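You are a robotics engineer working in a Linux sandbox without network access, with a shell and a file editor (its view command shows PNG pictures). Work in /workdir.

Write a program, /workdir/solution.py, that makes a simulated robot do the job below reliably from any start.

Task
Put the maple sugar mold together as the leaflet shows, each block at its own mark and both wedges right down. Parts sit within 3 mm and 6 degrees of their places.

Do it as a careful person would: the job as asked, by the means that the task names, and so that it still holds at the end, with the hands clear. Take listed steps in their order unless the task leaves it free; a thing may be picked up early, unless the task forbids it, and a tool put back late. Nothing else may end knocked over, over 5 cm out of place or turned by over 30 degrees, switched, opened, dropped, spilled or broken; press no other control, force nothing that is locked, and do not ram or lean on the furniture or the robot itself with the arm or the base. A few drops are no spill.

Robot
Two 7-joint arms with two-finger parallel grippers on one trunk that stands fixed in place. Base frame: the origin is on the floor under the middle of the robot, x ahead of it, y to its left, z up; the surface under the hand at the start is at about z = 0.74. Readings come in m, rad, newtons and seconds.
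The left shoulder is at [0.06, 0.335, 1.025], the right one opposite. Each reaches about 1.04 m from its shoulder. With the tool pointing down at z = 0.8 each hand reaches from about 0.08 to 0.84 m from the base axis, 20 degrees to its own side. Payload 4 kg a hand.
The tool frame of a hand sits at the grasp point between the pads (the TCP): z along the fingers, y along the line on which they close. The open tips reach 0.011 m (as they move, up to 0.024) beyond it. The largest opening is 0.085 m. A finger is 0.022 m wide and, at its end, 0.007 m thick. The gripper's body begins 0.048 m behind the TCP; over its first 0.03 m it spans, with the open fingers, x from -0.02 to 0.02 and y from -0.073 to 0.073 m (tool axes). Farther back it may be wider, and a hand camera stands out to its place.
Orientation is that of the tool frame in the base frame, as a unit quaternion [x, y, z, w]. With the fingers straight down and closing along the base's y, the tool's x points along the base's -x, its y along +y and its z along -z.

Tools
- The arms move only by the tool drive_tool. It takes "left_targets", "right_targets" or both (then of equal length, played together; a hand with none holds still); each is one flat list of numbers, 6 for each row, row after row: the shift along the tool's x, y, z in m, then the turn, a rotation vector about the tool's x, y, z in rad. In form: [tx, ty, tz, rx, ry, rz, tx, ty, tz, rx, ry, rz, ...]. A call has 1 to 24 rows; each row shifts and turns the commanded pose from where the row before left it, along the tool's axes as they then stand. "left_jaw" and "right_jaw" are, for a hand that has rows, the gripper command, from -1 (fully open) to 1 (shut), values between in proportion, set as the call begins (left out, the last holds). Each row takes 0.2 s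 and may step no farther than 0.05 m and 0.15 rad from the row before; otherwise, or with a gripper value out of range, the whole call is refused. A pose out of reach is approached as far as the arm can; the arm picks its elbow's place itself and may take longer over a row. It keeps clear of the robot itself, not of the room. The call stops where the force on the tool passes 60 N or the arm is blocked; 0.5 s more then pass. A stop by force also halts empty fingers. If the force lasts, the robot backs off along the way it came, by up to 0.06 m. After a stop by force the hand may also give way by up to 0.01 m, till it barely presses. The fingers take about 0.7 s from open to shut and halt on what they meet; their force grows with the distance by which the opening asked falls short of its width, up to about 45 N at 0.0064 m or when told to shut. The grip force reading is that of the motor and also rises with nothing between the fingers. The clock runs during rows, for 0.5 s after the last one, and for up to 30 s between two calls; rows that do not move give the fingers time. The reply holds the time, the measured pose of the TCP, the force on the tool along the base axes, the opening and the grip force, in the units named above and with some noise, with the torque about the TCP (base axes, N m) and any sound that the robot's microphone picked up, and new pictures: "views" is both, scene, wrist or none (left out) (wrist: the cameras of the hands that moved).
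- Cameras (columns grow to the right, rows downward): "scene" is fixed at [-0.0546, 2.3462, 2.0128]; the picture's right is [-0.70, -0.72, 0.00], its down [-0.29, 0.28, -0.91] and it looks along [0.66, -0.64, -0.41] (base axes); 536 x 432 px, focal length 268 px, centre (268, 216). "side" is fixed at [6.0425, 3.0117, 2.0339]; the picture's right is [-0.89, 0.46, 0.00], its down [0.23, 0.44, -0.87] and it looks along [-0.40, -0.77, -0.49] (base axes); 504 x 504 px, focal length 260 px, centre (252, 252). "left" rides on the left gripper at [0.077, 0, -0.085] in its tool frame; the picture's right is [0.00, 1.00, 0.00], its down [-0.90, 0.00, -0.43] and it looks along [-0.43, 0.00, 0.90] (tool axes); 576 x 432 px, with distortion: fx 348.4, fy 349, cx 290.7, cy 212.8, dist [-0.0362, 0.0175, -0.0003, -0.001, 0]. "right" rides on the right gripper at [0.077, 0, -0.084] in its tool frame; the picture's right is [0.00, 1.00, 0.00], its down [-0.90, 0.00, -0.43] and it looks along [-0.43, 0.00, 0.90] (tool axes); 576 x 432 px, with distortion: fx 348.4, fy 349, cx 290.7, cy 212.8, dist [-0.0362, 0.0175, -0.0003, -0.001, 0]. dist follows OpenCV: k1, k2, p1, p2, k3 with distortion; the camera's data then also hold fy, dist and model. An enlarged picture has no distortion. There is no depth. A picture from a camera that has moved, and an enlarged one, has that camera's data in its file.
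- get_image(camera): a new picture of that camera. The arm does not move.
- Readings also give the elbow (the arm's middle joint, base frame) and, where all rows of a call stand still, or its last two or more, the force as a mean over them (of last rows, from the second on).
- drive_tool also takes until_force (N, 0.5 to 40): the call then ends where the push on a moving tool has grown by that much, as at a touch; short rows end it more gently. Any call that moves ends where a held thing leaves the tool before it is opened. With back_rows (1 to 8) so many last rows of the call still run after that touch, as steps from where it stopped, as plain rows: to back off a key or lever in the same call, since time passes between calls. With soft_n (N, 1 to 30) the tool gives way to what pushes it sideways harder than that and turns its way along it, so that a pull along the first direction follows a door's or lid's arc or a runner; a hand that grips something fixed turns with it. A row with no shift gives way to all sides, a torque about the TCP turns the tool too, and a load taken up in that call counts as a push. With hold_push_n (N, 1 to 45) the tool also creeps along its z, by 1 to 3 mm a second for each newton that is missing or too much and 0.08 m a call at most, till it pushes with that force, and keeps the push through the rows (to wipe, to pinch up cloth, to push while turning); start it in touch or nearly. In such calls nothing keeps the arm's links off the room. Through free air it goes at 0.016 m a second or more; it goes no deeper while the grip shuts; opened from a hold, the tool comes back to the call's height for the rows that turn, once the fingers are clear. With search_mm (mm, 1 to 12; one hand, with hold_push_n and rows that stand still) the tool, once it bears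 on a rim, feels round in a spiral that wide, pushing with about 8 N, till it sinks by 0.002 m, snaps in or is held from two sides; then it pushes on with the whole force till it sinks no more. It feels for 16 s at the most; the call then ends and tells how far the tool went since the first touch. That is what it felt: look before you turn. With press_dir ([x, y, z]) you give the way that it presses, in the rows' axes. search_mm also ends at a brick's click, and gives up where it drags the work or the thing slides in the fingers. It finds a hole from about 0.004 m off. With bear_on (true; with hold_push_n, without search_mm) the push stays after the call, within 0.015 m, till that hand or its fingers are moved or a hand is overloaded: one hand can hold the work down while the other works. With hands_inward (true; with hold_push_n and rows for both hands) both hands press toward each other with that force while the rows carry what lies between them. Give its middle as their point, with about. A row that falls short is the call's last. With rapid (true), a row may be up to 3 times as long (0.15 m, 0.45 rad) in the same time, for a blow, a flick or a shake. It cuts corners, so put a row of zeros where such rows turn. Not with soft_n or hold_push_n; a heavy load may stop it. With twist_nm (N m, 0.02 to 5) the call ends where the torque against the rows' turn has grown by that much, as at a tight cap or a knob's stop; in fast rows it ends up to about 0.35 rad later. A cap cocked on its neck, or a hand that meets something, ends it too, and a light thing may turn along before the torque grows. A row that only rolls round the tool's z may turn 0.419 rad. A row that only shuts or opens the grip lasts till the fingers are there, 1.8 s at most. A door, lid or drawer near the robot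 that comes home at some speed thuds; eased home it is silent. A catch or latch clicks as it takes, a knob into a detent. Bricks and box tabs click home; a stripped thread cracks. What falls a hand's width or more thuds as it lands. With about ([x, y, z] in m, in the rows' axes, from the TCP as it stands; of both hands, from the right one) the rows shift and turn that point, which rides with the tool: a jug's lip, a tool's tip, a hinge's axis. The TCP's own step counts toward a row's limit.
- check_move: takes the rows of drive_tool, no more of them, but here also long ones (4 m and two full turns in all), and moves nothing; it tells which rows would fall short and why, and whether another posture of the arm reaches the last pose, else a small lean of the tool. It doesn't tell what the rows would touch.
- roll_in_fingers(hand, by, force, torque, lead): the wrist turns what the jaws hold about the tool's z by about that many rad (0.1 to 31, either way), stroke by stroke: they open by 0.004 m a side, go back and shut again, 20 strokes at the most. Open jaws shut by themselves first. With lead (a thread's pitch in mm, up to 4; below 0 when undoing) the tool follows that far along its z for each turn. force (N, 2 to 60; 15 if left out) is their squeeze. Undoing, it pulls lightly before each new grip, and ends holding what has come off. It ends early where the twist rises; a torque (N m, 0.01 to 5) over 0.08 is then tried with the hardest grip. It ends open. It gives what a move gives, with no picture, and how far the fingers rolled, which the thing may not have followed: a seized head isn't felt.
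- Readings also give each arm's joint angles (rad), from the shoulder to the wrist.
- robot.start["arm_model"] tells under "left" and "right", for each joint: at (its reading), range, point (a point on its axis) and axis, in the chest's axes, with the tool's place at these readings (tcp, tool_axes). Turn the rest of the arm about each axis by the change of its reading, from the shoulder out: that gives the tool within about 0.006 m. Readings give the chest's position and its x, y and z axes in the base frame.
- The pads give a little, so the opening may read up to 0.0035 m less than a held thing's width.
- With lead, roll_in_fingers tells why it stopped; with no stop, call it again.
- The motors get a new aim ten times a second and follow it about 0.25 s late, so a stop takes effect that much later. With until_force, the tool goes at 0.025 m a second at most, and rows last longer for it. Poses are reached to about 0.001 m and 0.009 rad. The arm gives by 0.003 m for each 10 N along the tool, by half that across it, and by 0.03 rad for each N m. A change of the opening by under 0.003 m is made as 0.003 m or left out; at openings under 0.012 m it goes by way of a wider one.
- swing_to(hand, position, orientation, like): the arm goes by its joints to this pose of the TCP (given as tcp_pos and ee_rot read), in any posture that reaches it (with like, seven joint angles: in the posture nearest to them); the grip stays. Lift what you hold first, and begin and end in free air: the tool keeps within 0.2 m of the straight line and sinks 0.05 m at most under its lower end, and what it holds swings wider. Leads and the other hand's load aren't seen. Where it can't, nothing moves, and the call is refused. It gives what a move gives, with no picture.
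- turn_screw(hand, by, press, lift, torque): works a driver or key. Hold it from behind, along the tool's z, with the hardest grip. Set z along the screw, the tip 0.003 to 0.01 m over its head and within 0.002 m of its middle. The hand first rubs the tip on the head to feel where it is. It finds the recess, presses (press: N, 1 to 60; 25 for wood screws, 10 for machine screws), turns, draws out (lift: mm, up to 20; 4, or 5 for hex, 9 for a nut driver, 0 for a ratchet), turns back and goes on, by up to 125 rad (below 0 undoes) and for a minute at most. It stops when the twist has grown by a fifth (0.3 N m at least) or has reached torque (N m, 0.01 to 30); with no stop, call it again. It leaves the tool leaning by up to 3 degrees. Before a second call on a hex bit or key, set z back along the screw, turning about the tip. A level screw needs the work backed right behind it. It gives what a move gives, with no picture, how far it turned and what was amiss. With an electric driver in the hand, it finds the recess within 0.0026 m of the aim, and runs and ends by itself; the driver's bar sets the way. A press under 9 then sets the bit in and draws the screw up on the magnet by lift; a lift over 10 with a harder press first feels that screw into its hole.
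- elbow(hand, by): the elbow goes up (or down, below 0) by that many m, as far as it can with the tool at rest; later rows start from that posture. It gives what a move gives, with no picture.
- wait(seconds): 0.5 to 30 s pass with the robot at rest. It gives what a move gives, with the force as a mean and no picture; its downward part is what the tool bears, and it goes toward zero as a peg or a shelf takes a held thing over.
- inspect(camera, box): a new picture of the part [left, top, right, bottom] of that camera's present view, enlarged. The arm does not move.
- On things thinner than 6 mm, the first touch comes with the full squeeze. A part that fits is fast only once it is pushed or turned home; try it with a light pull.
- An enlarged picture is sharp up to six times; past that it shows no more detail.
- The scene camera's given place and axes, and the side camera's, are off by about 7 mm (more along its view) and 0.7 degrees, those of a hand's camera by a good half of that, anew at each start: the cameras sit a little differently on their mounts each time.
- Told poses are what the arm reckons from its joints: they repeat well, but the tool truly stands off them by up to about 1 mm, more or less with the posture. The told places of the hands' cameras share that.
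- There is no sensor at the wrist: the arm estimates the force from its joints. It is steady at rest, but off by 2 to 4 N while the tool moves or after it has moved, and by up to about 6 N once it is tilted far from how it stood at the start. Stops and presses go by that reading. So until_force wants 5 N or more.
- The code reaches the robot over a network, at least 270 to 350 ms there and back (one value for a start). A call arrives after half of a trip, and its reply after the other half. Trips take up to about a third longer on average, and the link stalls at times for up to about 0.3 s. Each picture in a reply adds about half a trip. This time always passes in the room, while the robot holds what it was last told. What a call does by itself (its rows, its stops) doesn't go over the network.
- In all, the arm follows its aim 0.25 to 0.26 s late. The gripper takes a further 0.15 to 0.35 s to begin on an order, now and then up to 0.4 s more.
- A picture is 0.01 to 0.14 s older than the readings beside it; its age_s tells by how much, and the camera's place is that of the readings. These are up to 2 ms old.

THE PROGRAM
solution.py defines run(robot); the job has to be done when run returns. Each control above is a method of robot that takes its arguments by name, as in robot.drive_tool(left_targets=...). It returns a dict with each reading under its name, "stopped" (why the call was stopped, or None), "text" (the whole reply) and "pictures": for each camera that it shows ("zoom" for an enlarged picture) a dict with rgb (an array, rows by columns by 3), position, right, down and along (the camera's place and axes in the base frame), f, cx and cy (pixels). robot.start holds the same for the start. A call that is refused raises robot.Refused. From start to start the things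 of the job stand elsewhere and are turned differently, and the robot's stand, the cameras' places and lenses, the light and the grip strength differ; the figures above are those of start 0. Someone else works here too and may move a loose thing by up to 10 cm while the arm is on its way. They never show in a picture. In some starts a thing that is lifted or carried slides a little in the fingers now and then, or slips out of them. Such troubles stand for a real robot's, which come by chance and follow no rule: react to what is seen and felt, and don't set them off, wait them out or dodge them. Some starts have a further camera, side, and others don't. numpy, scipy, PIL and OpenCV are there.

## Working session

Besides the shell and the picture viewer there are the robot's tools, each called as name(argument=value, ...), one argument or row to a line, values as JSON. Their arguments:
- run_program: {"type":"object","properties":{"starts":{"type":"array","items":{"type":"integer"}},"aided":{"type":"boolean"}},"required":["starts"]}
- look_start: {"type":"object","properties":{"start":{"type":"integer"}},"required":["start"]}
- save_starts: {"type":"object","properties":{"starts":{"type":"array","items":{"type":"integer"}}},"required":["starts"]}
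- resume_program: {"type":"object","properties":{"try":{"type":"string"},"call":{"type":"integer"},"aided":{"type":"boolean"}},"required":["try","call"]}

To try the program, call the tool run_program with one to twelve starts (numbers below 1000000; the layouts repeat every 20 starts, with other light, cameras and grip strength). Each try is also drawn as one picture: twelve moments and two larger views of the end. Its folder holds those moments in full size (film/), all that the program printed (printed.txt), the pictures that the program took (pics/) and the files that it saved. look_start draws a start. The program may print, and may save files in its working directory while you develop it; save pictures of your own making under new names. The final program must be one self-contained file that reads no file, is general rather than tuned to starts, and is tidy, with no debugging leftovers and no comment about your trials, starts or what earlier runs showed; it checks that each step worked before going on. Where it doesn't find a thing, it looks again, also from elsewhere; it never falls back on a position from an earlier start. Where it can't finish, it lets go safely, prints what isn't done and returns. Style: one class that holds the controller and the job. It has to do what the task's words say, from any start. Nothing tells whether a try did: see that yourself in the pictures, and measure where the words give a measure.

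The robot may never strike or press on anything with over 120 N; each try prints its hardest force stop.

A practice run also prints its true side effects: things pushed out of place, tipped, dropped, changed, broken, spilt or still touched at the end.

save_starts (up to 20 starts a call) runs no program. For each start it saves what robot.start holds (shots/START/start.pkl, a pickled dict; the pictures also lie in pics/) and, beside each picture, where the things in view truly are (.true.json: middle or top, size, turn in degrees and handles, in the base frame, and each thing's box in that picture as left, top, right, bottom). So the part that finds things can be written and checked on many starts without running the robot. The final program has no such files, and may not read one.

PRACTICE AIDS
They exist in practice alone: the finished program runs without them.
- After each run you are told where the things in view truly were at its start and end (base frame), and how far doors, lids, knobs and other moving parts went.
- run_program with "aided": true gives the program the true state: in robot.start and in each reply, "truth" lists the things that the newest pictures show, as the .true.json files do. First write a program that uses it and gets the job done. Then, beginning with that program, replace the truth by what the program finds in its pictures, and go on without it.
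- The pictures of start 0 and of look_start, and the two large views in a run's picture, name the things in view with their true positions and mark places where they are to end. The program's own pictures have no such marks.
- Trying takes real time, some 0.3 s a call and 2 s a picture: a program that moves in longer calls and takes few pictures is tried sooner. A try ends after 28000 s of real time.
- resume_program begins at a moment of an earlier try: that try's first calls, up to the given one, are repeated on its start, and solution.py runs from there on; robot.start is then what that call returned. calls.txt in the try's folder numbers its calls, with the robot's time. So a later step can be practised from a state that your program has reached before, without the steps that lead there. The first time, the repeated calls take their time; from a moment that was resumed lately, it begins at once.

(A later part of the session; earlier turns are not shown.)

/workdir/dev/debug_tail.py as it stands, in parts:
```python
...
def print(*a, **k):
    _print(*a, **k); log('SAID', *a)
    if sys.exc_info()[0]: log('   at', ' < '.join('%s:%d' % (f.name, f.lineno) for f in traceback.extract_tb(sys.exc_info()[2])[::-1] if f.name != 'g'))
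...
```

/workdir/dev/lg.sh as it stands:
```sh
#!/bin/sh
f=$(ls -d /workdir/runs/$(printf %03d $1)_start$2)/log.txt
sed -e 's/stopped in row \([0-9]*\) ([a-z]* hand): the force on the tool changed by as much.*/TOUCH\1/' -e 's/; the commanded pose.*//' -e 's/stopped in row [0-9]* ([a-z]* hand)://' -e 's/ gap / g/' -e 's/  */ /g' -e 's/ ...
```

```bash
cd /workdir && dev/lg.sh 18 2 | tail -175 | head -48; ls runs/018_start2 | grep -v '^v\|^state'; sed -n '424,430p;482,490p' runs/018_start2/calls.txt | cut -c1-400
```

```text
 offset [-0.13 0.39 32.32] [0.35 0.52 32.55]
 drive t733 l 1 err [-0.29 0.4 0.23 -0.09 -0.11 0.09] F [-2. 0.9 0.3] g22.1 q7 0.9 
 drive t738 l 24 err [-0.07 -0.29 1.32 -0.01 -0.19 0.09] F [-2.3 0.1 1.2] g22.1 q7 0.9 uf10 
 drive t742 l 15 err [0.42 -0.09 0.93 -0.09 -0.11 0.09] F [0.5 0. 0.7] g22.1 q7 0.9 uf10 
 pic 95 left
 see yoke 0.89 281 n1 [0.03 0. 0. -0.01 -0.09 -0.04]
 see base 0.77 782 n3 [0.04 -0.09 0.14 -0.02 0.03 0.04] side 0.81 81 side 0.88 133
 offset [-0.64 0.98 11.21] [-0.36 1.06 11.46]
 drive t745 l 1 err [0.04 0.23 0.74 -0.01 -0.31 -0.03] F [-0.1 -0.9 0. ] g22.1 q7 0.9 
 drive t751 l 24 err [0.17 -0.06 2.03 -0.01 -0.31 -0.03] F [0. -1.5 0.9] g22.1 q7 0.9 uf10 
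 drive t754 l 13 err [0.56 -0.36 4.04 -0.17 -0.15 -0.03] F [-1.6 0. 2.6] g22.1 q7 0.9 uf10 
 pic 96 left
 see yoke 0.87 281 n1 [-0.06 -0.12 0.05 -0.17 0.13 -0.01]
 see base 0.70 687 n4 [0.05 -0.14 0.13 -0.03 0.03 0.08] side 0.76 51 side 0.88 128
 offset [-0.31 0.58 -0.75] [-0.09 0.8 -0.14]
 drive t758 l 1 err [-0.5 0.5 -1.5 0.16 -0. -0. ] F [-0.8 -0.9 0. ] g31.6 q7 0.9 
 drive t759 l 5 err [-0.09 -0.35 -1. 0.08 -0.08 0. ] F [-0.6 -1.1 1.6] g31.6 q7 0.9 
 pic 97 left
 see base 0.79 1190 n3 [-0.08 -0.05 -0.2 -0.01 -0.06 -0.15] side 0.82 246 side 0.87 180
 check ree-end yoke True 0.90 301 [-0.5 0.6 -1.1] [0.2 0.9 -0.5]
SEATED tree-end yoke
CHECKPOINT 413
CHOOSE none of 0 0.0s
PASS 0.3s yoke left [] cost 2.42 tip [3.5 24. 35. ] dir [1. 0. 0.] w 18 [26.] lean [1.] 
 -> yoke right ['star-end yoke'] cost 2.57 tip [0. -54. 29.5] dir [0. -0. -1.] w 22 [32.] lean [0.] 
 at [0.53 0.14 0.8 ] [array([0.61, -0.6 , -0.51]), array([-0.33, 0.39, -0.86])]
CHOOSE yoke left [] cost 2.42 tip [3.5 24. 35. ] dir [1. 0. 0.] w 18 [26.] lean [1.] of 1 0.0s
 drive t764 l 7 err [0.25 1.05 -0.92 0.12 0.36 -0.28] F [-2.9 -2.5 0.8] g25.5 q7 1.6 
 pic 98 left
 see yoke 0.89 309 n5 [0.99 0.68 -0.32 0.73 0.3 0.14]
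 drive t768 l 4 err [-0.18 0.57 -0.51 -0.01 0.19 0.16] F [-1.3 1.2 1.3] g25.5 q7 1.6 
 pic 99 left
 see yoke 0.90 246 n1 [-0.35 -0.05 0.23 0.15 -0.04 -0.02]
 drive t771 l 1 err [-0.29 0.16 -0.49 0.28 0.39 0.18] F [-1. 0.1 1.2] g25.5 q7 1.6 
 drive t773 l 8 err [-0.4 0.23 -0.29 0.28 0.39 0.18] F [-0.3 0.3 2.9] g25.5 q7 1.6 uf9 
 drive t775 l 1 err [0.08 -0.22 0.17 0.2 -0.26 0.08] F [0.4 0.4 2.2] g18.0 q7 1.6 
 drive t776 l 4 err [-0.63 0.63 -0.07 0.16 -0.21 0.06] F [-2.5 0.6 0.8] g18.0 q7 1.6 
 pic 100 left
 see yoke 0.82 176 n1 [0.2 0.19 0.87 -0.11 0.65 -0.32]
CHECKPOINT 426
CHOOSE none of 0 0.0s
PASS 0.1s yoke left [] cost 0.00 tip [3.77 23.94 34.74] dir [1. 0.01 0.01] w 18 [] lean [] 
 -> yoke right ['star-end yoke'] cost 2.28 tip [0. -42. 36.5] dir [0. -0. -1.] w 22 [32.] lean [0.] 
 at [0.63 0.23 0.83] [array([0.05, -0.86, -0.5 ]), array([0.23, 0.51, -0.83])]
HAND_OVER
 drive t788 l 24 err [4.82 -10.54 -1.81 -5.02 -3.96 -26.71] F [-1.7 2.8 1.3] g18.0 q7 -0.3 
 drive t789 l 24 err [37.37 -74.54 36.35 10.6 -52.31 -160.08] F [-0.4 -0.5 1.5] g18.0 q7 -0.3 
SAID Setback: the left hand did not get where it should: None.
calls.txt
film
film.png
log.txt
pics
printed.txt
solution.py
424 776.4 s drive_tool
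425 777.7 s wait
426 778.0 s inspect
427 787.8 s drive_tool
428 789.0 s drive_tool
429 794.3 s drive_tool
430 800.0 s drive_tool
482 904.6 s wait
483 905.0 s inspect
484 908.4 s drive_tool
485 910.4 s drive_tool
486 915.5 s drive_tool
487 917.5 s drive_tool
488 921.0 s drive_tool
489 926.8 s drive_tool
490 927.8 s drive_tool
```

```bash
cd /workdir && python -c "
import pickle,numpy as np,pprint
s=pickle.load(open('shots/0/start.pkl','rb'))
print([k for k in s])
pprint.pprint(s['arm_model'],width=200)
print(s['text'][:1500] if 'text' in s else '')
"; ls dev; grep -l 'fall short' -r runs/*/printed.txt runs/*/*.txt | head
```

```text
['stopped', 'text', 't', 'left_tcp_pos', 'left_ee_rot', 'left_wrist_force', 'left_ft_torque', 'left_finger_gap', 'left_grasp_force', 'left_joint angles', 'left_elbow', 'right_tcp_pos', 'right_ee_rot', 'right_wrist_force', 'right_ft_torque', 'right_finger_gap', 'right_grasp_force', 'right_joint angles', 'right_elbow', 'chest position', 'chest axes', 'pictures', 'arm_model']
{'left': {'at': [-0.06283, 0.36634, -0.41975, 1.45142, 0.15341, 1.35612, 2.77734],
          'axis': [[0.0, 0.0, -1.0], [-0.0628, 0.998, 0.0], [0.3575, 0.0225, 0.9336], [0.3223, 0.9353, -0.146], [0.9129, -0.3479, -0.2136], [0.3568, 0.9342, 0.0034], [0.0006, 0.0034, -1.0]],
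          'point': [[0.06, 0.33, -0.1284], [0.0597, 0.3354, 0.0], [0.1345, 0.3465, 0.1964], [0.2076, 0.3452, 0.3938], [0.3958, 0.2668, 0.3502], [0.4925, 0.2297, 0.3275], [0.4925, 0.2301, 0.1601]],
          'range': [[-3.05433, 3.05433], [-2.19911, 2.19911], [-3.05433, 3.05433], [0.03491, 2.53073], [-3.05433, 3.05433], [-2.04204, 2.04204], [-3.05433, 3.05433]],
          'slides': [False, False, False, False, False, False, False],
          'tcp': [0.4926, 0.2306, 0.018],
          'tool_axes': [[-1.0, 0.0006, -0.0005], [0.0006, 1.0, 0.0034], [0.0006, 0.0034, -1.0]]},
 'right': {'at': [-0.48922, 0.72815, -1.08228, 1.3823, 0.63862, 1.40272, 2.55551],
           'axis': [[0.0, 0.0, 1.0], [0.47, 0.8827, 0.0], [-0.5874, 0.3128, -0.7464], [-0.3612, 0.724, 0.5877], [-0.8214, -0.5453, 0.1669], [-0.5531, 0.8331, -0.0001], [-0.0003, -0.0001, 1.0]],
           'point': [[0.06, -0.33, -0.1284],
                     [0.0575, -0.3347, 0.0],
                     [0.1781, -0.4062, 0.157],
                     [0.2993, -0.4674, 0.3178],
                     [0.4682, -0.3491, 0.2868],
                     [0.5552, -0.2912, 0.2691],
                     [0.5551, -0.291, 0.1016]],
           'range': [[-3.05433, 3.05433], [-2.19911, 2.19911], [-3.05433, 3.05433], [0.03491, 2.53073], [-3.05433, 3.05433], [-2.04204, 2.04204], [-3.05433, 3.05433]],
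           'slides': [False, False, False, False, False, False, False],
           'tcp': [0.5552, -0.291, -0.0404],
           'tool_axes': [[-1.0, 0.0, -0.0003], [0.0, 1.0, 0.0001], [0.0003, 0.0001, -1.0]]}}
t: 0.0
left_tcp_pos: [0.4925, 0.2305, 1.0427]
left_ee_rot: [0.0, 1.0, 0.002, 0.0]
left_wrist_force: [0.0, 0.0, 0.0]
left_ft_torque: [0.0, 0.0, 0.0]
left_finger_gap: 0.0853
left_grasp_force: 0.0
left_joint angles: [-0.063, 0.367, -0.419, 1.452, 0.154, 1.356, 2.777]
left_elbow: [0.2081, 0.345, 1.419]
right_tcp_pos: [0.5551, -0.2911, 0.9844]
right_ee_rot: [0.0, 1.0, 0.0, 0.0]
right_wrist_force: [0.0, 0.0, 0.0]
right_ft_torque: [0.0, 0.0, 0.0]
right_finger_gap: 0.0853
right_grasp_force: 0.2
right_joint angles: [-0.489, 0.728, -1.082, 1.382, 0.639, 1.403, 2.555]
right_elbow: [0.299, -0.4671, 1.3428]
chest position: [0.0001, -0.0, 1.0249]
chest axes: [[1.0, -0.0002, 0.0], [0.0002, 1.0, 0.0], [0.0, 0.0, 1.0]]
cal1.py
cal2.py
col.py
common.py
debug_tail.py
det1.py
det2.py
det3.py
ed.py
exp_servo.py
lg.sh
m1.py
m2.py
m3.py
m4.py
make.sh
ref.pkl
ref.py
seat1.py
seat2.py
show.py
survey_tail.py
t.py
v1.py
wedge1.py
runs/005_start0/printed.txt
runs/005_start0/printed.txt
```

```bash
cd /workdir && grep -i -B1 -A2 'fall short' runs/005_start0/printed.txt | cut -c1-500 | head -50; grep -c check_move runs/018_start*/calls.txt; grep -c 'not in reach' runs/018_start*/log.txt; for s in 0 3 7 11 12; do echo == $s; grep -A1 SAID runs/018_start$s/log.txt; done
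```

```text
{'stopped': None, 'text': 'left hand would fall short: row 1, 2, 3 (row 1: joint 6, 7 at its end (1 is at the shoulder); short by 0.002 m and 0.332 rad; no clear posture reaches the last pose from here)', 'left hand would fall short': 'row 1, 2, 3 (row 1: joint 6, 7 at its end (1 is at the shoulder); short by 0.002 m and 0.332 rad; no clear posture reaches the last pose from here)', 'truth': [{'name': 'mold base', 'centre': [0.504, -0.006, 0.771], 'size': [0.286, 0.138, 0.063], 'yaw': -180.0, 't
{'stopped': None, 'text': 'every row is in reach', 'every row is in reach': '', 'truth': [{'name': 'mold base', 'centre': [0.504, -0.006, 0.771], 'size': [0.286, 0.138, 0.063], 'yaw': -180.0, 'tilt': 0, 'foot_top_z': [0.74, 0.803]}, {'name': 'tree block', 'centre': [0.413, -0.384, 0.749], 'size': [0.048, 0.054, 0.019], 'yaw': 95.0, 'tilt': 0, 'foot_top_z': [0.74, 0.759]}, {'name': 'heart block', 'centre': [0.522, -0.175, 0.756], 'size': [0.048, 0.054, 0.019], 'yaw': -85.0, 'tilt': 15, 'foot_top_
go left [0.45 0.4  1.  ] err [0.5 0.  0.5] [-0.11 -0.11 -0.23] None 2.5 [0.5, -0.2, -0.7]
runs/018_start0/calls.txt:26
runs/018_start11/calls.txt:28
runs/018_start12/calls.txt:27
runs/018_start2/calls.txt:27
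runs/018_start3/calls.txt:28
runs/018_start7/calls.txt:27
runs/018_start0/log.txt:0
runs/018_start11/log.txt:0
runs/018_start12/log.txt:0
runs/018_start2/log.txt:0
runs/018_start3/log.txt:0
runs/018_start7/log.txt:0
== 0
SAID The mold is put together.
SAID seated 12 t 853.1 cpu 54
== 3
SAID Setback: the tree is not where it was.
   at see_thing:1197 < close_on:1383 < grasp:1403 < fetch:1436 < advance:1633 < build:1648
--
SAID The mold is put together.
SAID seated 12 t 924.7 cpu 56
== 7
SAID The mold is put together.
SAID seated 12 t 858.6 cpu 55
== 11
SAID Setback: the jaws did not close on the tree as they should.
   at close_on:1391 < grasp:1403 < fetch:1436 < advance:1633 < build:1648
--
SAID The mold is put together.
SAID seated 12 t 909.4 cpu 56
== 12
SAID The mold is put together.
SAID seated 12 t 895.8 cpu 53
```

```bash
cd /workdir && dev/lg.sh 18 11 | grep -B22 -A32 'did not close' | cut -c1-200; echo; dev/lg.sh 18 3 | grep -B10 -A25 'not where' | cut -c1-200
```

```text
 pic 26 right
 see heart 0.89 215 n1 [0.07 0.11 -0.05 -0.04 -0.11 -0.14]
 see base 0.71 459 n2 [0.23 -0.04 0.15 0.04 0.01 0.05]
 offset [1.14 -0.98 -1.04] [1.35 -0.74 -0.79]
 drive t209 r 1 err [0.2 0.4 0.1 -0.01 0.16 0. ] F [-0.6 0.1 0.4] g64.4 q7 -1.9 
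 drive t211 r 6 err [-0.67 -0.49 -4.7 0.09 -0.07 -0. ] F [-0.1 -0.9 0.4] g64.4 q7 -1.9 
 pic 27 right
 see base 0.79 701 n1 [-0.33 0.03 -0.12 -0.14 -0.05 -0.08]
 check heart block True 0.94 230 [1. -0.8 -1.5] [1.1 -0.7 -1.1]
SEATED heart block
CHECKPOINT 109
CHOOSE tree right ['tree block'] cost 1.08 tip [0. 0. 4.5] dir [0. 0. -1.] w 54 [68. 64.] lean [1. 0.] of 488 0.1s
 drive t217 r 12 err [0.23 -1.12 -0.46 0.28 0.17 0.1 ] F [-0.6 0.3 1.1] g68.4 q7 -1.4 
 pic 28 right
 see tree 0.97 247 n5 [0.26 0.33 -1.25 0.54 -0.1 -0.26]
 drive t220 r 4 err [0.3 0.54 -0.62 -0.09 0.1 0.04] F [-0.1 -0.6 1.2] g68.4 q7 -1.4 
 pic 29 right
 see tree 0.95 249 n1 [0.13 0.45 0.2 -0.02 0.02 0.03]
 drive t223 r 1 err [0.45 -0.33 -0.62 -0.24 0.08 0.17] F [0.2 -0.2 0.7] g68.4 q7 -1.4 
 drive t226 r 8 err [0.76 -0.32 -0.02 -0.16 0.16 0.17] F [0.1 -0.7 1.1] g68.4 q7 -1.4 uf9 
 drive t228 r 1 err [0.51 -0.36 0.79 -0.21 0.05 0.13] F [0.5 -0.6 2.9] g0.0 q7 -1.4 
 drive t230 r 1 err [0.21 0.21 0.13 -0. 0.04 0.11] F [-0.5 -1.3 0.5] g69.2 q7 -1.4 
SAID Setback: the jaws did not close on the tree as they should.
 at close_on:1391 < grasp:1403 < fetch:1436 < advance:1633 < build:1648
CHECKPOINT 120
RECOVER
 drive t232 r 6 err [-0.52 -0.28 0.3 0. -0.16 0. ] F [-0.4 -0.7 0.2] g69.2 q7 -1.4 
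 drive t234 r 7 err [0.48 0.25 0.61 0.4 0.29 -0.04] F [0. -1.5 -0.3] g85.1 q7 -1.8 
 pic 30 right
 drive t239 r 12 err [0.48 -0.32 -0.41 -0.18 0.19 0. ] F [-0.3 -1.8 1.3] g85.1 q7 -2.9 
 pic 31 right
 drive t246 r 24 err [0.52 -0.39 -0.64 0.21 0.03 0.06] F [0.2 -0.6 0.3] g85.1 q7 -0.2 
 drive t251 r 19 err [0.07 -0.49 0.21 0. -0.1 -0.15] F [0.9 -1.1 0. ] g85.1 q7 1.8 
 pic 32 right
 check heart block None 0.00 0 [0. 0. 0.] [0. 0. 0.]
 check star block None 0.00 0 [0. 0. 0.] [0. 0. 0.]
STOCK 3s missing {} lost False table 0.7397
 + tree [583.44 -271.18 757.4 ] [-86. 0. 0.] 
CHECKPOINT 131
CHOOSE tree right ['tree block'] cost 4.33 tip [1.34 0. 13.02] dir [-0.26 0. -0.97] w 54 [76. 64.] lean [15. 15.] of 586 0.7s
 drive t263 r 24 err [-0.09 -0.84 -0.46 0.18 -0.1 -0.28] F [-1.4 -0.4 0.7] g76.0 q7 -0.6 
 drive t265 r 7 err [-0.07 -0.85 0.18 0.16 0.21 -0.13] F [0. -0.6 0.6] g76.0 q7 -1.1 
 pic 33 right
 see tree 0.95 247 n5 [0.26 0.47 -0.1 0.18 0.11 0.03]
 drive t269 r 4 err [-0.2 0.66 -0.35 -0.03 0.24 0.02] F [0.5 -1.2 0.5] g76.0 q7 -1.1 
 pic 34 right
 see tree 0.94 247 n1 [0.4 0.68 -0.05 -0.13 0.05 0.01]
 drive t272 r 1 err [-0.45 -0.45 0.07 0.1 0.04 -0.01] F [0.4 -1.2 0.6] g76.0 q7 -1.1 
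 drive t274 r 8 err [0.05 -0.49 -0.48 0.03 -0.05 -0.02] F [-0.7 -1.8 0.1] g76.0 q7 -1.1 uf9 
 drive t276 r 1 err [1.64 -0.39 5.22 -0.03 -0.99 0.35] F [3.5 -1.4 7.7] g53.6 q7 -1.1 
 drive t278 r 2 err [-1.8 0.1 -6.4 0.14 1. -0.11] F [-0.2 -1.3 -0.4] g53.6 q7 -1.1 
 pic 35 right
 see tree 0.87 281 n1 [-0.1 1.05 -0.06 -0.24 -0.11 1.79]
CHECKPOINT 145
CHOOSE tree right ['tree block'] cost 0.73 tip [3.09 -0.35 18.16] dir [-0.26 0.02 -0.96] w 54 [64.] lean [15.] of 1 0.0s

SEATED star block
CHECKPOINT 107
CHOOSE tree right ['tree block'] cost 1.14 tip [6. 0. 4.5] dir [0. 0. -1.] w 54 [76. 64.] lean [0. 0.] of 474 0.1s
 drive t211 r 24 err [-0.38 -0.44 -0.29 0.18 0.29 -0.5 ] F [-1.6 -2. 0.1] g76.3 q7 -0.6 
 drive t215 r 14 err [-1.03 0.44 0.04 0.12 0.63 -0.26] F [-0.3 -0.4 1.2] g76.3 q7 -1.7 
 pic 28 right
 see tree 0.97 285 n5 [0.34 -0.04 -2.11 0.21 -0.44 -0.17]
 drive t219 r 4 err [-1.46 0.12 0.4 -0.18 0.25 -0.08] F [-1. -0.7 2.2] g76.3 q7 -1.6 
 drive t220 r 1 err [-0.26 0.12 0.3 -0.23 0.1 -0.08] F [-1.8 -0.8 2.1] g76.3 q7 -1.6 
 pic 29 right
SAID Setback: the tree is not where it was.
 at see_thing:1197 < close_on:1383 < grasp:1403 < fetch:1436 < advance:1633 < build:1648
CHECKPOINT 116
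RECOVER
 drive t224 r 6 err [-0.83 -0.18 0.2 0.01 -0.1 -0.09] F [-1.6 -2.1 -0.5] g76.3 q7 -1.7 
 drive t226 r 6 err [-0.55 -0.21 0.63 0.18 0.12 -0.38] F [-1.7 -2. 0.7] g85.3 q7 -1.8 
 pic 30 right
 drive t231 r 12 err [-0.47 -0.04 -0.02 -0.04 0.09 -0.09] F [0.9 -1.3 2. ] g85.3 q7 -2.9 
 pic 31 right
 drive t239 r 24 err [0.21 0.63 -0.02 -0.1 -0.05 -0.1 ] F [-2. -2.4 0.2] g85.3 q7 -0.2 
 drive t243 r 19 err [0.12 0.67 -0.67 0. 0.07 -0.18] F [-1.8 -1.1 0.7] g85.3 q7 1.8 
 pic 32 right
 check heart block None 0.00 0 [0. 0. 0.] [0. 0. 0.]
 check star block None 0.00 0 [0. 0. 0.] [0. 0. 0.]
STOCK 3s missing {} lost False table 0.7396
 + tree [449.8 -503.23 747.74] [-125. 0. 0.] 
CHECKPOINT 127
CHOOSE tree right ['tree block'] cost 1.12 tip [0. 0. 4.5] dir [0. 0. -1.] w 54 [76. 64.] lean [0. 0.] of 440 0.1s
 drive t254 r 24 err [-0.18 0.17 -0.55 0.15 0.02 -0.07] F [-1.3 0.4 0.6] g76.3 q7 -0.7 
 drive t256 r 8 err [0.17 0.69 0.33 -0.08 -0.01 0.04] F [-2.3 -3.3 -0.2] g76.3 q7 -1.4 
 pic 33 right
 see tree 0.97 285 n5 [0.21 0.28 -1.56 0.16 -0.28 -0.11]
 drive t260 r 4 err [0.09 0.58 -0.11 0.23 0.12 -0.26] F [0.1 -2.2 3.3] g76.3 q7 -1.3 
 pic 34 right
 see tree 0.95 285 n1 [0.09 0.07 0.08 -0.09 -0.02 0.02]
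 drive t263 r 1 err [-0.08 0.32 0.21 0.32 0.14 -0.27] F [0.2 -2.1 2.9] g76.3 q7 -1.3 
```

```bash
cd /workdir && for s in 0 2 3 7 11 12; do echo == $s; dev/lg.sh 18 $s | grep -c TOUCH;  dev/lg.sh 18 $s | grep -c SEARCH; dev/lg.sh 18 $s | grep 'CHOOSE\|STOCK' | cut -c1-150 | head -40; done | head -150
```

```text
== 0
0
0
STOCK 26s missing {} lost False table 0.7402
CHOOSE tree right ['tree block'] cost 0.95 tip [0. 0. 4.5] dir [0. 0. -1.] w 54 [76. 64.] lean [0. 0.] of 2034 1.0s
CHOOSE tree right ['tree block'] cost 0.05 tip [-0.13 -0.07 4.48] dir [-0. 0. -1.] w 54 [64.] lean [0.] of 1 0.0s
CHOOSE star right ['star block'] cost 0.97 tip [0. -0. 4.5] dir [0. -0. -1.] w 48 [70. 58.] lean [0. 0.] of 1440 0.1s
CHOOSE star right ['star block'] cost 0.00 tip [0.07 0.52 4.86] dir [0. 0. -1.] w 48 [58.] lean [0.] of 1 0.0s
CHOOSE heart right ['heart block'] cost 1.63 tip [-6. 0. 4.5] dir [0. 0. -1.] w 54 [76. 64.] lean [15. 0.] of 800 0.4s
CHOOSE heart right ['heart block'] cost 0.20 tip [-5.87 -0.1 4.49] dir [-0.01 -0.01 -1. ] w 54 [64.] lean [1.] of 1 0.0s
CHOOSE side left ['marked-edge side'] cost 0.68 tip [-12. 0. 21.5] dir [0. 0. -1.] w 18 [40. 28.] lean [0. 0.] of 2956 0.7s
CHOOSE side left ['marked-edge side'] cost 0.08 tip [-12.03 -0.19 20.99] dir [-0. 0.02 -1. ] w 18 [28.] lean [1.] of 2 0.0s
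CHOOSE side left ['plain-edge side'] cost 0.74 tip [-0. 0. 26.5] dir [0. 0. -1.] w 18 [40. 28.] lean [0. 0.] of 800 0.1s
CHOOSE side left ['plain-edge side'] cost 0.00 tip [-0.34 0.46 25.75] dir [-0. -0.01 -1. ] w 18 [28.] lean [0.] of 1 0.0s
CHOOSE divider right ['divider after the tree'] cost 0.79 tip [0. 0. 36.5] dir [0. -0. -1.] w 8 [30. 18.] lean [0. 0.] of 10256 0.4s
CHOOSE divider right ['divider after the tree'] cost 0.00 tip [-0.25 0.67 37.26] dir [-0. -0. -1.] w 8 [18.] lean [0.] of 6 0.0s
CHOOSE divider right ['divider after the heart'] cost 0.80 tip [0. 0. 36.5] dir [0. -0. -1.] w 8 [30. 18.] lean [1. 0.] of 4810 0.0s
CHOOSE divider right ['divider after the heart'] cost 0.00 tip [-0.11 0.08 36.25] dir [0. 0. -1.] w 8 [18.] lean [0.] of 4 0.0s
CHOOSE divider right ['divider after the star'] cost 0.80 tip [0. 0. 36.5] dir [0. -0. -1.] w 8 [30. 18.] lean [1. 0.] of 1576 0.0s
CHOOSE divider right ['divider after the star'] cost 0.00 tip [-0.38 -0.08 36.27] dir [0. 0. -1.] w 8 [18.] lean [0.] of 2 0.0s
CHOOSE yoke left ['tree-end yoke'] cost 1.30 tip [0. 0. 36.5] dir [0. -0. -1.] w 22 [44. 32.] lean [1. 0.] of 1990 4.4s
CHOOSE yoke left ['tree-end yoke'] cost 0.00 tip [0.56 1.26 36.92] dir [-0.01 -0. -1. ] w 22 [32.] lean [1.] of 2 0.0s
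CHOOSE yoke left ['star-end yoke'] cost 1.73 tip [0. -48. 36.5] dir [0. -0. -1.] w 22 [44. 32.] lean [1. 0.] of 446 1.6s
CHOOSE yoke left ['star-end yoke'] cost 0.43 tip [0.59 -47.68 35.45] dir [-0.01 0.01 -1. ] w 22 [32.] lean [1.] of 1 0.0s
CHOOSE wedge left ['tree-end wedge'] cost 1.33 tip [0. -0. 46.5] dir [0. -0. -1.] w 22 [44. 32.] lean [0. 0.] of 3096 0.2s
CHOOSE wedge left ['tree-end wedge'] cost 0.01 tip [-0.47 1. 47.66] dir [0.02 -0. -1. ] w 22 [32.] lean [1.] of 4 0.0s
CHOOSE wedge left [] cost 0.71 tip [0. -0. 39.5] dir [0. -0. -1.] w 22 [44.] lean [0.] of 772 0.0s
CHOOSE wedge left ['star-end wedge'] cost 1.46 tip [0. -0. 46.5] dir [0. -0. -1.] w 22 [44. 32.] lean [0. 0.] of 800 0.0s
CHOOSE wedge left ['star-end wedge'] cost 0.13 tip [-0.46 0.8 47.03] dir [0.01 0.01 -1. ] w 22 [32.] lean [1.] of 2 0.0s
CHOOSE wedge right [] cost 0.71 tip [0. -0. 34.5] dir [0. -0. -1.] w 22 [44.] lean [0.] of 800 0.0s
STOCK 3s missing {} lost False table 0.7402
== 2
2
1
STOCK 29s missing {} lost False table 0.7402
CHOOSE base right [] cost 1.20 tip [-87. 3.5 39.5] dir [0. 0. -1.] w 64 [78. 74.] lean [0. 0.] of 800 0.4s
CHOOSE star right ['star block'] cost 1.07 tip [0. 0. 4.5] dir [0. 0. -1.] w 54 [68. 64.] lean [0. 0.] of 1746 0.8s
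CHOOSE star right ['star block'] cost 0.00 tip [-0.03 0.46 4.62] dir [0. -0. -1.] w 54 [64.] lean [0.] of 1 0.0s
CHOOSE tree right ['tree block'] cost 0.95 tip [0. 0. 4.5] dir [0. 0. -1.] w 54 [76. 64.] lean [0. 0.] of 1270 0.1s
CHOOSE tree right ['tree block'] cost 0.00 tip [-0.19 0.61 4.76] dir [0.01 -0. -1. ] w 54 [64.] lean [0.] of 1 0.0s
CHOOSE heart left ['heart block'] cost 1.74 tip [0. 0. 4.5] dir [0. 0. -1.] w 54 [76. 64.] lean [20. 0.] of 800 0.2s
CHOOSE heart left ['heart block'] cost 0.00 tip [-0.14 0.44 5.06] dir [-0. -0. -1.] w 54 [64.] lean [0.] of 1 0.0s
CHOOSE side left ['marked-edge side'] cost 0.68 tip [-12. 0. 21.5] dir [0. 0. -1.] w 18 [40. 28.] lean [0. 0.] of 3200 0.8s
CHOOSE side left ['marked-edge side'] cost 0.04 tip [-11.61 0.46 21.57] dir [0. 0. -1.] w 18 [28.] lean [0.] of 2 0.0s
CHOOSE side left ['plain-edge side'] cost 0.74 tip [-0. 0. 26.5] dir [0. 0. -1.] w 18 [40. 28.] lean [0. 0.] of 800 0.1s
CHOOSE side left ['plain-edge side'] cost 0.01 tip [-0.13 -0.35 26.57] dir [-0.01 0.01 -1. ] w 18 [28.] lean [1.] of 1 0.0s
STOCK 4s missing {} lost False table 0.7402
CHOOSE side left ['plain-edge side'] cost 0.81 tip [-0. 0. 26.5] dir [0. 0. -1.] w 18 [40. 28.] lean [2. 0.] of 800 0.1s
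CHOOSE side left ['plain-edge side'] cost 0.24 tip [0.19 -0.29 26.09] dir [-0.01 0.01 -1. ] w 18 [28.] lean [1.] of 1 0.0s
CHOOSE divider right ['divider after the tree'] cost 0.79 tip [0. 0. 36.5] dir [0. -0. -1.] w 8 [30. 18.] lean [0. 0.] of 7496 0.4s
CHOOSE divider right ['divider after the tree'] cost 0.01 tip [0.42 -0.18 35.28] dir [-0. -0.01 -1. ] w 8 [18.] lean [1.] of 6 0.0s
STOCK 9s missing {} lost False table 0.7402
CHOOSE divider right ['divider after the heart'] cost 0.81 tip [0. 0. 36.5] dir [0. -0. -1.] w 8 [30. 18.] lean [0. 0.] of 4800 0.0s
CHOOSE divider right ['divider after the tree'] cost 0.02 tip [-0.41 0.59 36.68] dir [0.01 0. -1. ] w 8 [18.] lean [0.] of 6 0.0s
CHOOSE divider right ['divider after the heart'] cost 0.79 tip [0. 0. 36.5] dir [0. -0. -1.] w 8 [30. 18.] lean [0. 0.] of 1600 0.0s
CHOOSE divider right ['divider after the heart'] cost 0.00 tip [-0.38 1.2 35.24] dir [0.01 0.01 -1. ] w 8 [18.] lean [0.] of 4 0.0s
CHOOSE none of 0 0.0s
CHOOSE divider right [] cost 4.05 tip [-4.59 0. 18.81] dir [-0.97 0. 0.26] w 65 [79.] lean [2.] of 1 0.0s
CHOOSE none of 0 0.0s
CHOOSE divider left ['divider after the star'] cost 0.00 tip [0.29 10.72 34.97] dir [-0. -0.01 -1. ] w 8 [18.] lean [0.] of 2 0.0s
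CHOOSE yoke left ['tree-end yoke'] cost 1.40 tip [0. 0. 36.5] dir [0. -0. -1.] w 22 [44. 32.] lean [6. 0.] of 1086 1.8s
CHOOSE yoke left ['tree-end yoke'] cost 0.00 tip [0.44 0.38 36.92] dir [0. 0. -1.] w 22 [32.] lean [0.] of 2 0.0s
CHOOSE none of 0 0.0s
CHOOSE yoke left [] cost 2.42 tip [3.5 24. 35. ] dir [1. 0. 0.] w 18 [26.] lean [1.] of 1 0.0s
CHOOSE none of 0 0.0s
STOCK 2s missing {} lost False table 0.7402
CHOOSE yoke left [] cost 3.46 tip [3.77 23.94 34.74] dir [1. 0.01 0.01] w 18 [30.] lean [1.] of 140 0.0s
STOCK 1s missing {} lost False table 0.7402
CHOOSE none of 0 0.0s
CHOOSE yoke right [] cost 1.60 tip [4.47 -1.2 35. ] dir [0.97 -0.26 0. ] w 18 [40.] lean [15.] of 1 0.0s
CHOOSE none of 0 0.0s
CHOOSE yoke right [] cost 3.82 tip [4.48 -0.3 35.47] dir [0.97 -0.26 -0. ] w 18 [30.] lean [15.] of 147 0.0s
== 3
2
0
STOCK 24s missing {} lost False table 0.7396
CHOOSE base left [] cost 1.20 tip [-87. 3.5 39.5] dir [0. 0. -1.] w 64 [78. 74.] lean [0. 0.] of 800 0.4s
CHOOSE heart right ['heart block'] cost 0.95 tip [0. 0. 4.5] dir [0. 0. -1.] w 54 [76. 64.] lean [0. 0.] of 1486 1.0s
CHOOSE heart right ['heart block'] cost 0.00 tip [-0.19 -0.05 4.86] dir [-0. 0. -1.] w 54 [64.] lean [0.] of 1 0.0s
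CHOOSE star right ['star block'] cost 1.07 tip [0. 0. 4.5] dir [0. 0. -1.] w 54 [68. 64.] lean [0. 0.] of 928 0.2s
CHOOSE star right ['star block'] cost 0.25 tip [0.38 0.01 3.94] dir [-0. 0. -1.] w 54 [64.] lean [0.] of 1 0.0s
CHOOSE tree right ['tree block'] cost 1.14 tip [6. 0. 4.5] dir [0. 0. -1.] w 54 [76. 64.] lean [0. 0.] of 474 0.1s
STOCK 3s missing {} lost False table 0.7396
CHOOSE tree right ['tree block'] cost 1.12 tip [0. 0. 4.5] dir [0. 0. -1.] w 54 [76. 64.] lean [0. 0.] of 440 0.1s
CHOOSE tree right ['tree block'] cost 0.54 tip [-0.17 0.31 3.8 ] dir [-0. -0. -1.] w 54 [64.] lean [0.] of 1 0.0s
CHOOSE side left ['marked-edge side'] cost 0.68 tip [-12. 0. 21.5] dir [0. 0. -1.] w 18 [40. 28.] lean [0. 0.] of 3200 0.7s
CHOOSE side left ['marked-edge side'] cost 0.27 tip [-12.05 0.57 20.9 ] dir [-0.01 -0. -1. ] w 18 [28.] lean [0.] of 2 0.0s
CHOOSE side left ['plain-edge side'] cost 0.74 tip [-0. 0. 26.5] dir [0. 0. -1.] w 18 [40. 28.] lean [0. 0.] of 800 0.0s
CHOOSE side left ['plain-edge side'] cost 0.00 tip [-0.21 -0.52 26.18] dir [0.01 0. -1. ] w 18 [28.] lean [0.] of 1 0.0s
CHOOSE divider right ['divider after the tree'] cost 0.79 tip [0. 0. 36.5] dir [0. -0. -1.] w 8 [30. 18.] lean [0. 0.] of 7200 0.4s
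CHOOSE divider right ['divider after the tree'] cost 0.00 tip [0.28 0.79 36.75] dir [0. 0.01 -1. ] w 8 [18.] lean [0.] of 6 0.0s
CHOOSE divider right ['divider after the heart'] cost 0.79 tip [0. 0. 36.5] dir [0. -0. -1.] w 8 [30. 18.] lean [0. 0.] of 3200 0.0s
CHOOSE divider right ['divider after the heart'] cost 0.00 tip [0.29 0.57 36.46] dir [0. -0. -1.] w 8 [18.] lean [0.] of 4 0.0s
CHOOSE divider right ['divider after the star'] cost 0.79 tip [0. 0. 36.5] dir [0. -0. -1.] w 8 [30. 18.] lean [0. 0.] of 800 0.0s
CHOOSE divider right ['divider after the star'] cost 0.00 tip [0.18 -0.08 36.49] dir [0. -0.01 -1. ] w 8 [18.] lean [0.] of 2 0.0s
CHOOSE yoke left ['tree-end yoke'] cost 1.30 tip [0. 0. 36.5] dir [0. -0. -1.] w 22 [44. 32.] lean [1. 0.] of 2424 3.9s
CHOOSE yoke left ['tree-end yoke'] cost 0.02 tip [-0.45 -0.12 35.96] dir [0.03 0. -1. ] w 22 [32.] lean [2.] of 2 0.0s
CHOOSE yoke left ['star-end yoke'] cost 1.84 tip [0. -48. 36.5] dir [0. -0. -1.] w 22 [44. 32.] lean [6. 0.] of 400 1.8s
CHOOSE yoke left ['star-end yoke'] cost 0.17 tip [-0.47 -48.5 36.1 ] dir [0. 0.01 -1. ] w 22 [32.] lean [0.] of 1 0.0s
CHOOSE wedge left ['star-end wedge'] cost 1.33 tip [0. -0. 46.5] dir [0. -0. -1.] w 22 [44. 32.] lean [0. 0.] of 3304 0.1s
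CHOOSE wedge left ['star-end wedge'] cost 0.00 tip [-0.6 -0.3 46.41] dir [-0.01 -0. -1. ] w 22 [32.] lean [0.] of 4 0.0s
CHOOSE wedge left [] cost 0.71 tip [0. -0. 39.5] dir [0. -0. -1.] w 22 [44.] lean [0.] of 786 0.0s
CHOOSE wedge left ['tree-end wedge'] cost 1.46 tip [0. -0. 46.5] dir [0. -0. -1.] w 22 [44. 32.] lean [0. 0.] of 982 0.0s
CHOOSE wedge left ['tree-end wedge'] cost 0.07 tip [-0.52 0.02 47.14] dir [-0.01 -0. -1. ] w 22 [32.] lean [1.] of 2 0.0s
CHOOSE wedge left [] cost 0.79 tip [0. -0. 34.5] dir [0. -0. -1.] w 22 [44.] lean [1.] of 800 0.0s
STOCK 2s missing {} lost False table 0.7396
== 7
1
0
STOCK 27s missing {} lost False table 0.7399
CHOOSE base left [] cost 1.20 tip [-87. 3.5 39.5] dir [0. 0. -1.] w 64 [78. 74.] lean [0. 0.] of 800 0.4s
CHOOSE tree right ['tree block'] cost 1.04 tip [0. 0. 4.5] dir [0. 0. -1.] w 54 [76. 64.] lean [0. 0.] of 2166 0.7s
CHOOSE tree right ['tree block'] cost 0.00 tip [0.05 -0.22 5.29] dir [-0.01 -0. -1. ] w 54 [64.] lean [0.] of 1 0.0s
CHOOSE heart right ['heart block'] cost 1.82 tip [6. 0. 4.5] dir [0. 0. -1.] w 54 [76. 64.] lean [16. 0.] of 1600 0.7s
CHOOSE heart right ['heart block'] cost 0.37 tip [6.06 -0.35 3.7 ] dir [-0.01 0. -1. ] w 54 [64.] lean [0.] of 1 0.0s
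CHOOSE star right ['star block'] cost 1.86 tip [-0.21 0. 7.22] dir [-0.26 0. -0.97] w 54 [76. 64.] lean [6. 15.] of 800 0.1s
CHOOSE star right ['star block'] cost 0.49 tip [-1.01 0.39 7.34] dir [-0.27 0. -0.96] w 54 [64.] lean [15.] of 1 0.0s
CHOOSE side left ['marked-edge side'] cost 0.68 tip [-12. 0. 21.5] dir [0. 0. -1.] w 18 [40. 28.] lean [0. 0.] of 3116 0.6s
CHOOSE side left ['marked-edge side'] cost 0.34 tip [-12.57 0.6 20.44] dir [-0. 0. -1.] w 18 [28.] lean [0.] of 2 0.0s
CHOOSE side left ['plain-edge side'] cost 0.74 tip [-0. 0. 26.5] dir [0. 0. -1.] w 18 [40. 28.] lean [0. 0.] of 732 0.1s
CHOOSE side left ['plain-edge side'] cost 0.01 tip [0.86 -0.46 25.49] dir [0.01 0.03 -1. ] w 18 [28.] lean [2.] of 1 0.0s
CHOOSE divider right ['divider after the tree'] cost 0.79 tip [0. 0. 36.5] dir [0. -0. -1.] w 8 [30. 18.] lean [0. 0.] of 9830 0.4s
CHOOSE divider right ['divider after the tree'] cost 0.00 tip [-0.32 -0.2 35.88] dir [0. 0. -1.] w 8 [18.] lean [0.] of 6 0.0s
CHOOSE divider right ['divider after the heart'] cost 0.79 tip [0. 0. 36.5] dir [0. -0. -1.] w 8 [30. 18.] lean [0. 0.] of 4366 0.0s
CHOOSE divider right ['divider after the heart'] cost 0.00 tip [-0.31 -0.2 36.59] dir [0. -0.01 -1. ] w 8 [18.] lean [0.] of 4 0.0s
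CHOOSE divider right ['divider after the star'] cost 0.79 tip [0. 0. 36.5] dir [0. -0. -1.] w 8 [30. 18.] lean [0. 0.] of 1320 0.0s
CHOOSE divider right ['divider after the star'] cost 0.01 tip [-0.39 -1.02 36.03] dir [-0. -0.01 -1. ] w 8 [18.] lean [1.] of 2 0.0s
CHOOSE yoke left ['tree-end yoke'] cost 1.30 tip [0. 0. 36.5] dir [0. -0. -1.] w 22 [44. 32.] lean [1. 0.] of 2400 3.5s
CHOOSE yoke left ['tree-end yoke'] cost 0.03 tip [0.55 0.66 36.31] dir [-0.02 -0. -1. ] w 22 [32.] lean [1.] of 2 0.0s
CHOOSE yoke left ['star-end yoke'] cost 1.81 tip [0. 54. 36.5] dir [0. -0. -1.] w 22 [44. 32.] lean [1. 0.] of 400 1.7s
CHOOSE yoke left ['star-end yoke'] cost 0.00 tip [0.54 54.06 36.85] dir [0. 0. -1.] w 22 [32.] lean [0.] of 1 0.0s
CHOOSE wedge left ['star-end wedge'] cost 1.33 tip [0. -0. 46.5] dir [0. -0. -1.] w 22 [44. 32.] lean [0. 0.] of 3416 0.1s
CHOOSE wedge left ['star-end wedge'] cost 0.01 tip [0.45 0.27 47.7 ] dir [-0.02 0. -1. ] w 22 [32.] lean [1.] of 4 0.0s
CHOOSE wedge left [] cost 0.72 tip [0. -0. 34.5] dir [0. -0. -1.] w 22 [44.] lean [1.] of 798 0.0s
CHOOSE wedge left ['tree-end wedge'] cost 1.42 tip [0. -0. 46.5] dir [0. -0. -1.] w 22 [44. 32.] lean [0. 0.] of 1072 0.0s
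CHOOSE wedge left ['tree-end wedge'] cost 0.09 tip [-0.5 -0.03 47.94] dir [-0. -0.01 -1. ] w 22 [32.] lean [1.] of 2 0.0s
CHOOSE wedge right [] cost 0.77 tip [0. -0. 34.5] dir [0. -0. -1.] w 22 [44.] lean [1.] of 800 0.0s
STOCK 2s missing {} lost False table 0.7399
== 11
0
0
STOCK 26s missing {} lost False table 0.7397
CHOOSE base right [] cost 1.20 tip [-87. 3.5 39.5] dir [0. 0. -1.] w 64 [78. 74.] lean [0. 0.] of 800 0.4s
CHOOSE star right ['star block'] cost 0.97 tip [0. -0. 4.5] dir [0. -0. -1.] w 48 [70. 58.] lean [0. 0.] of 2088 1.0s
CHOOSE star right ['star block'] cost 0.00 tip [-0.48 -0.59 4.57] dir [-0. -0. -1.] w 48 [58.] lean [0.] of 1 0.0s
CHOOSE heart right ['heart block'] cost 1.07 tip [0. 0. 4.5] dir [0. 0. -1.] w 54 [68. 64.] lean [0. 0.] of 1288 0.2s
CHOOSE heart right ['heart block'] cost 0.00 tip [0.04 0.71 4.84] dir [-0. 0. -1.] w 54 [64.] lean [0.] of 1 0.0s
CHOOSE tree right ['tree block'] cost 1.08 tip [0. 0. 4.5] dir [0. 0. -1.] w 54 [68. 64.] lean [1. 0.] of 488 0.1s
STOCK 3s missing {} lost False table 0.7397
CHOOSE tree right ['tree block'] cost 4.33 tip [1.34 0. 13.02] dir [-0.26 0. -0.97] w 54 [76. 64.] lean [15. 15.] of 586 0.7s
```

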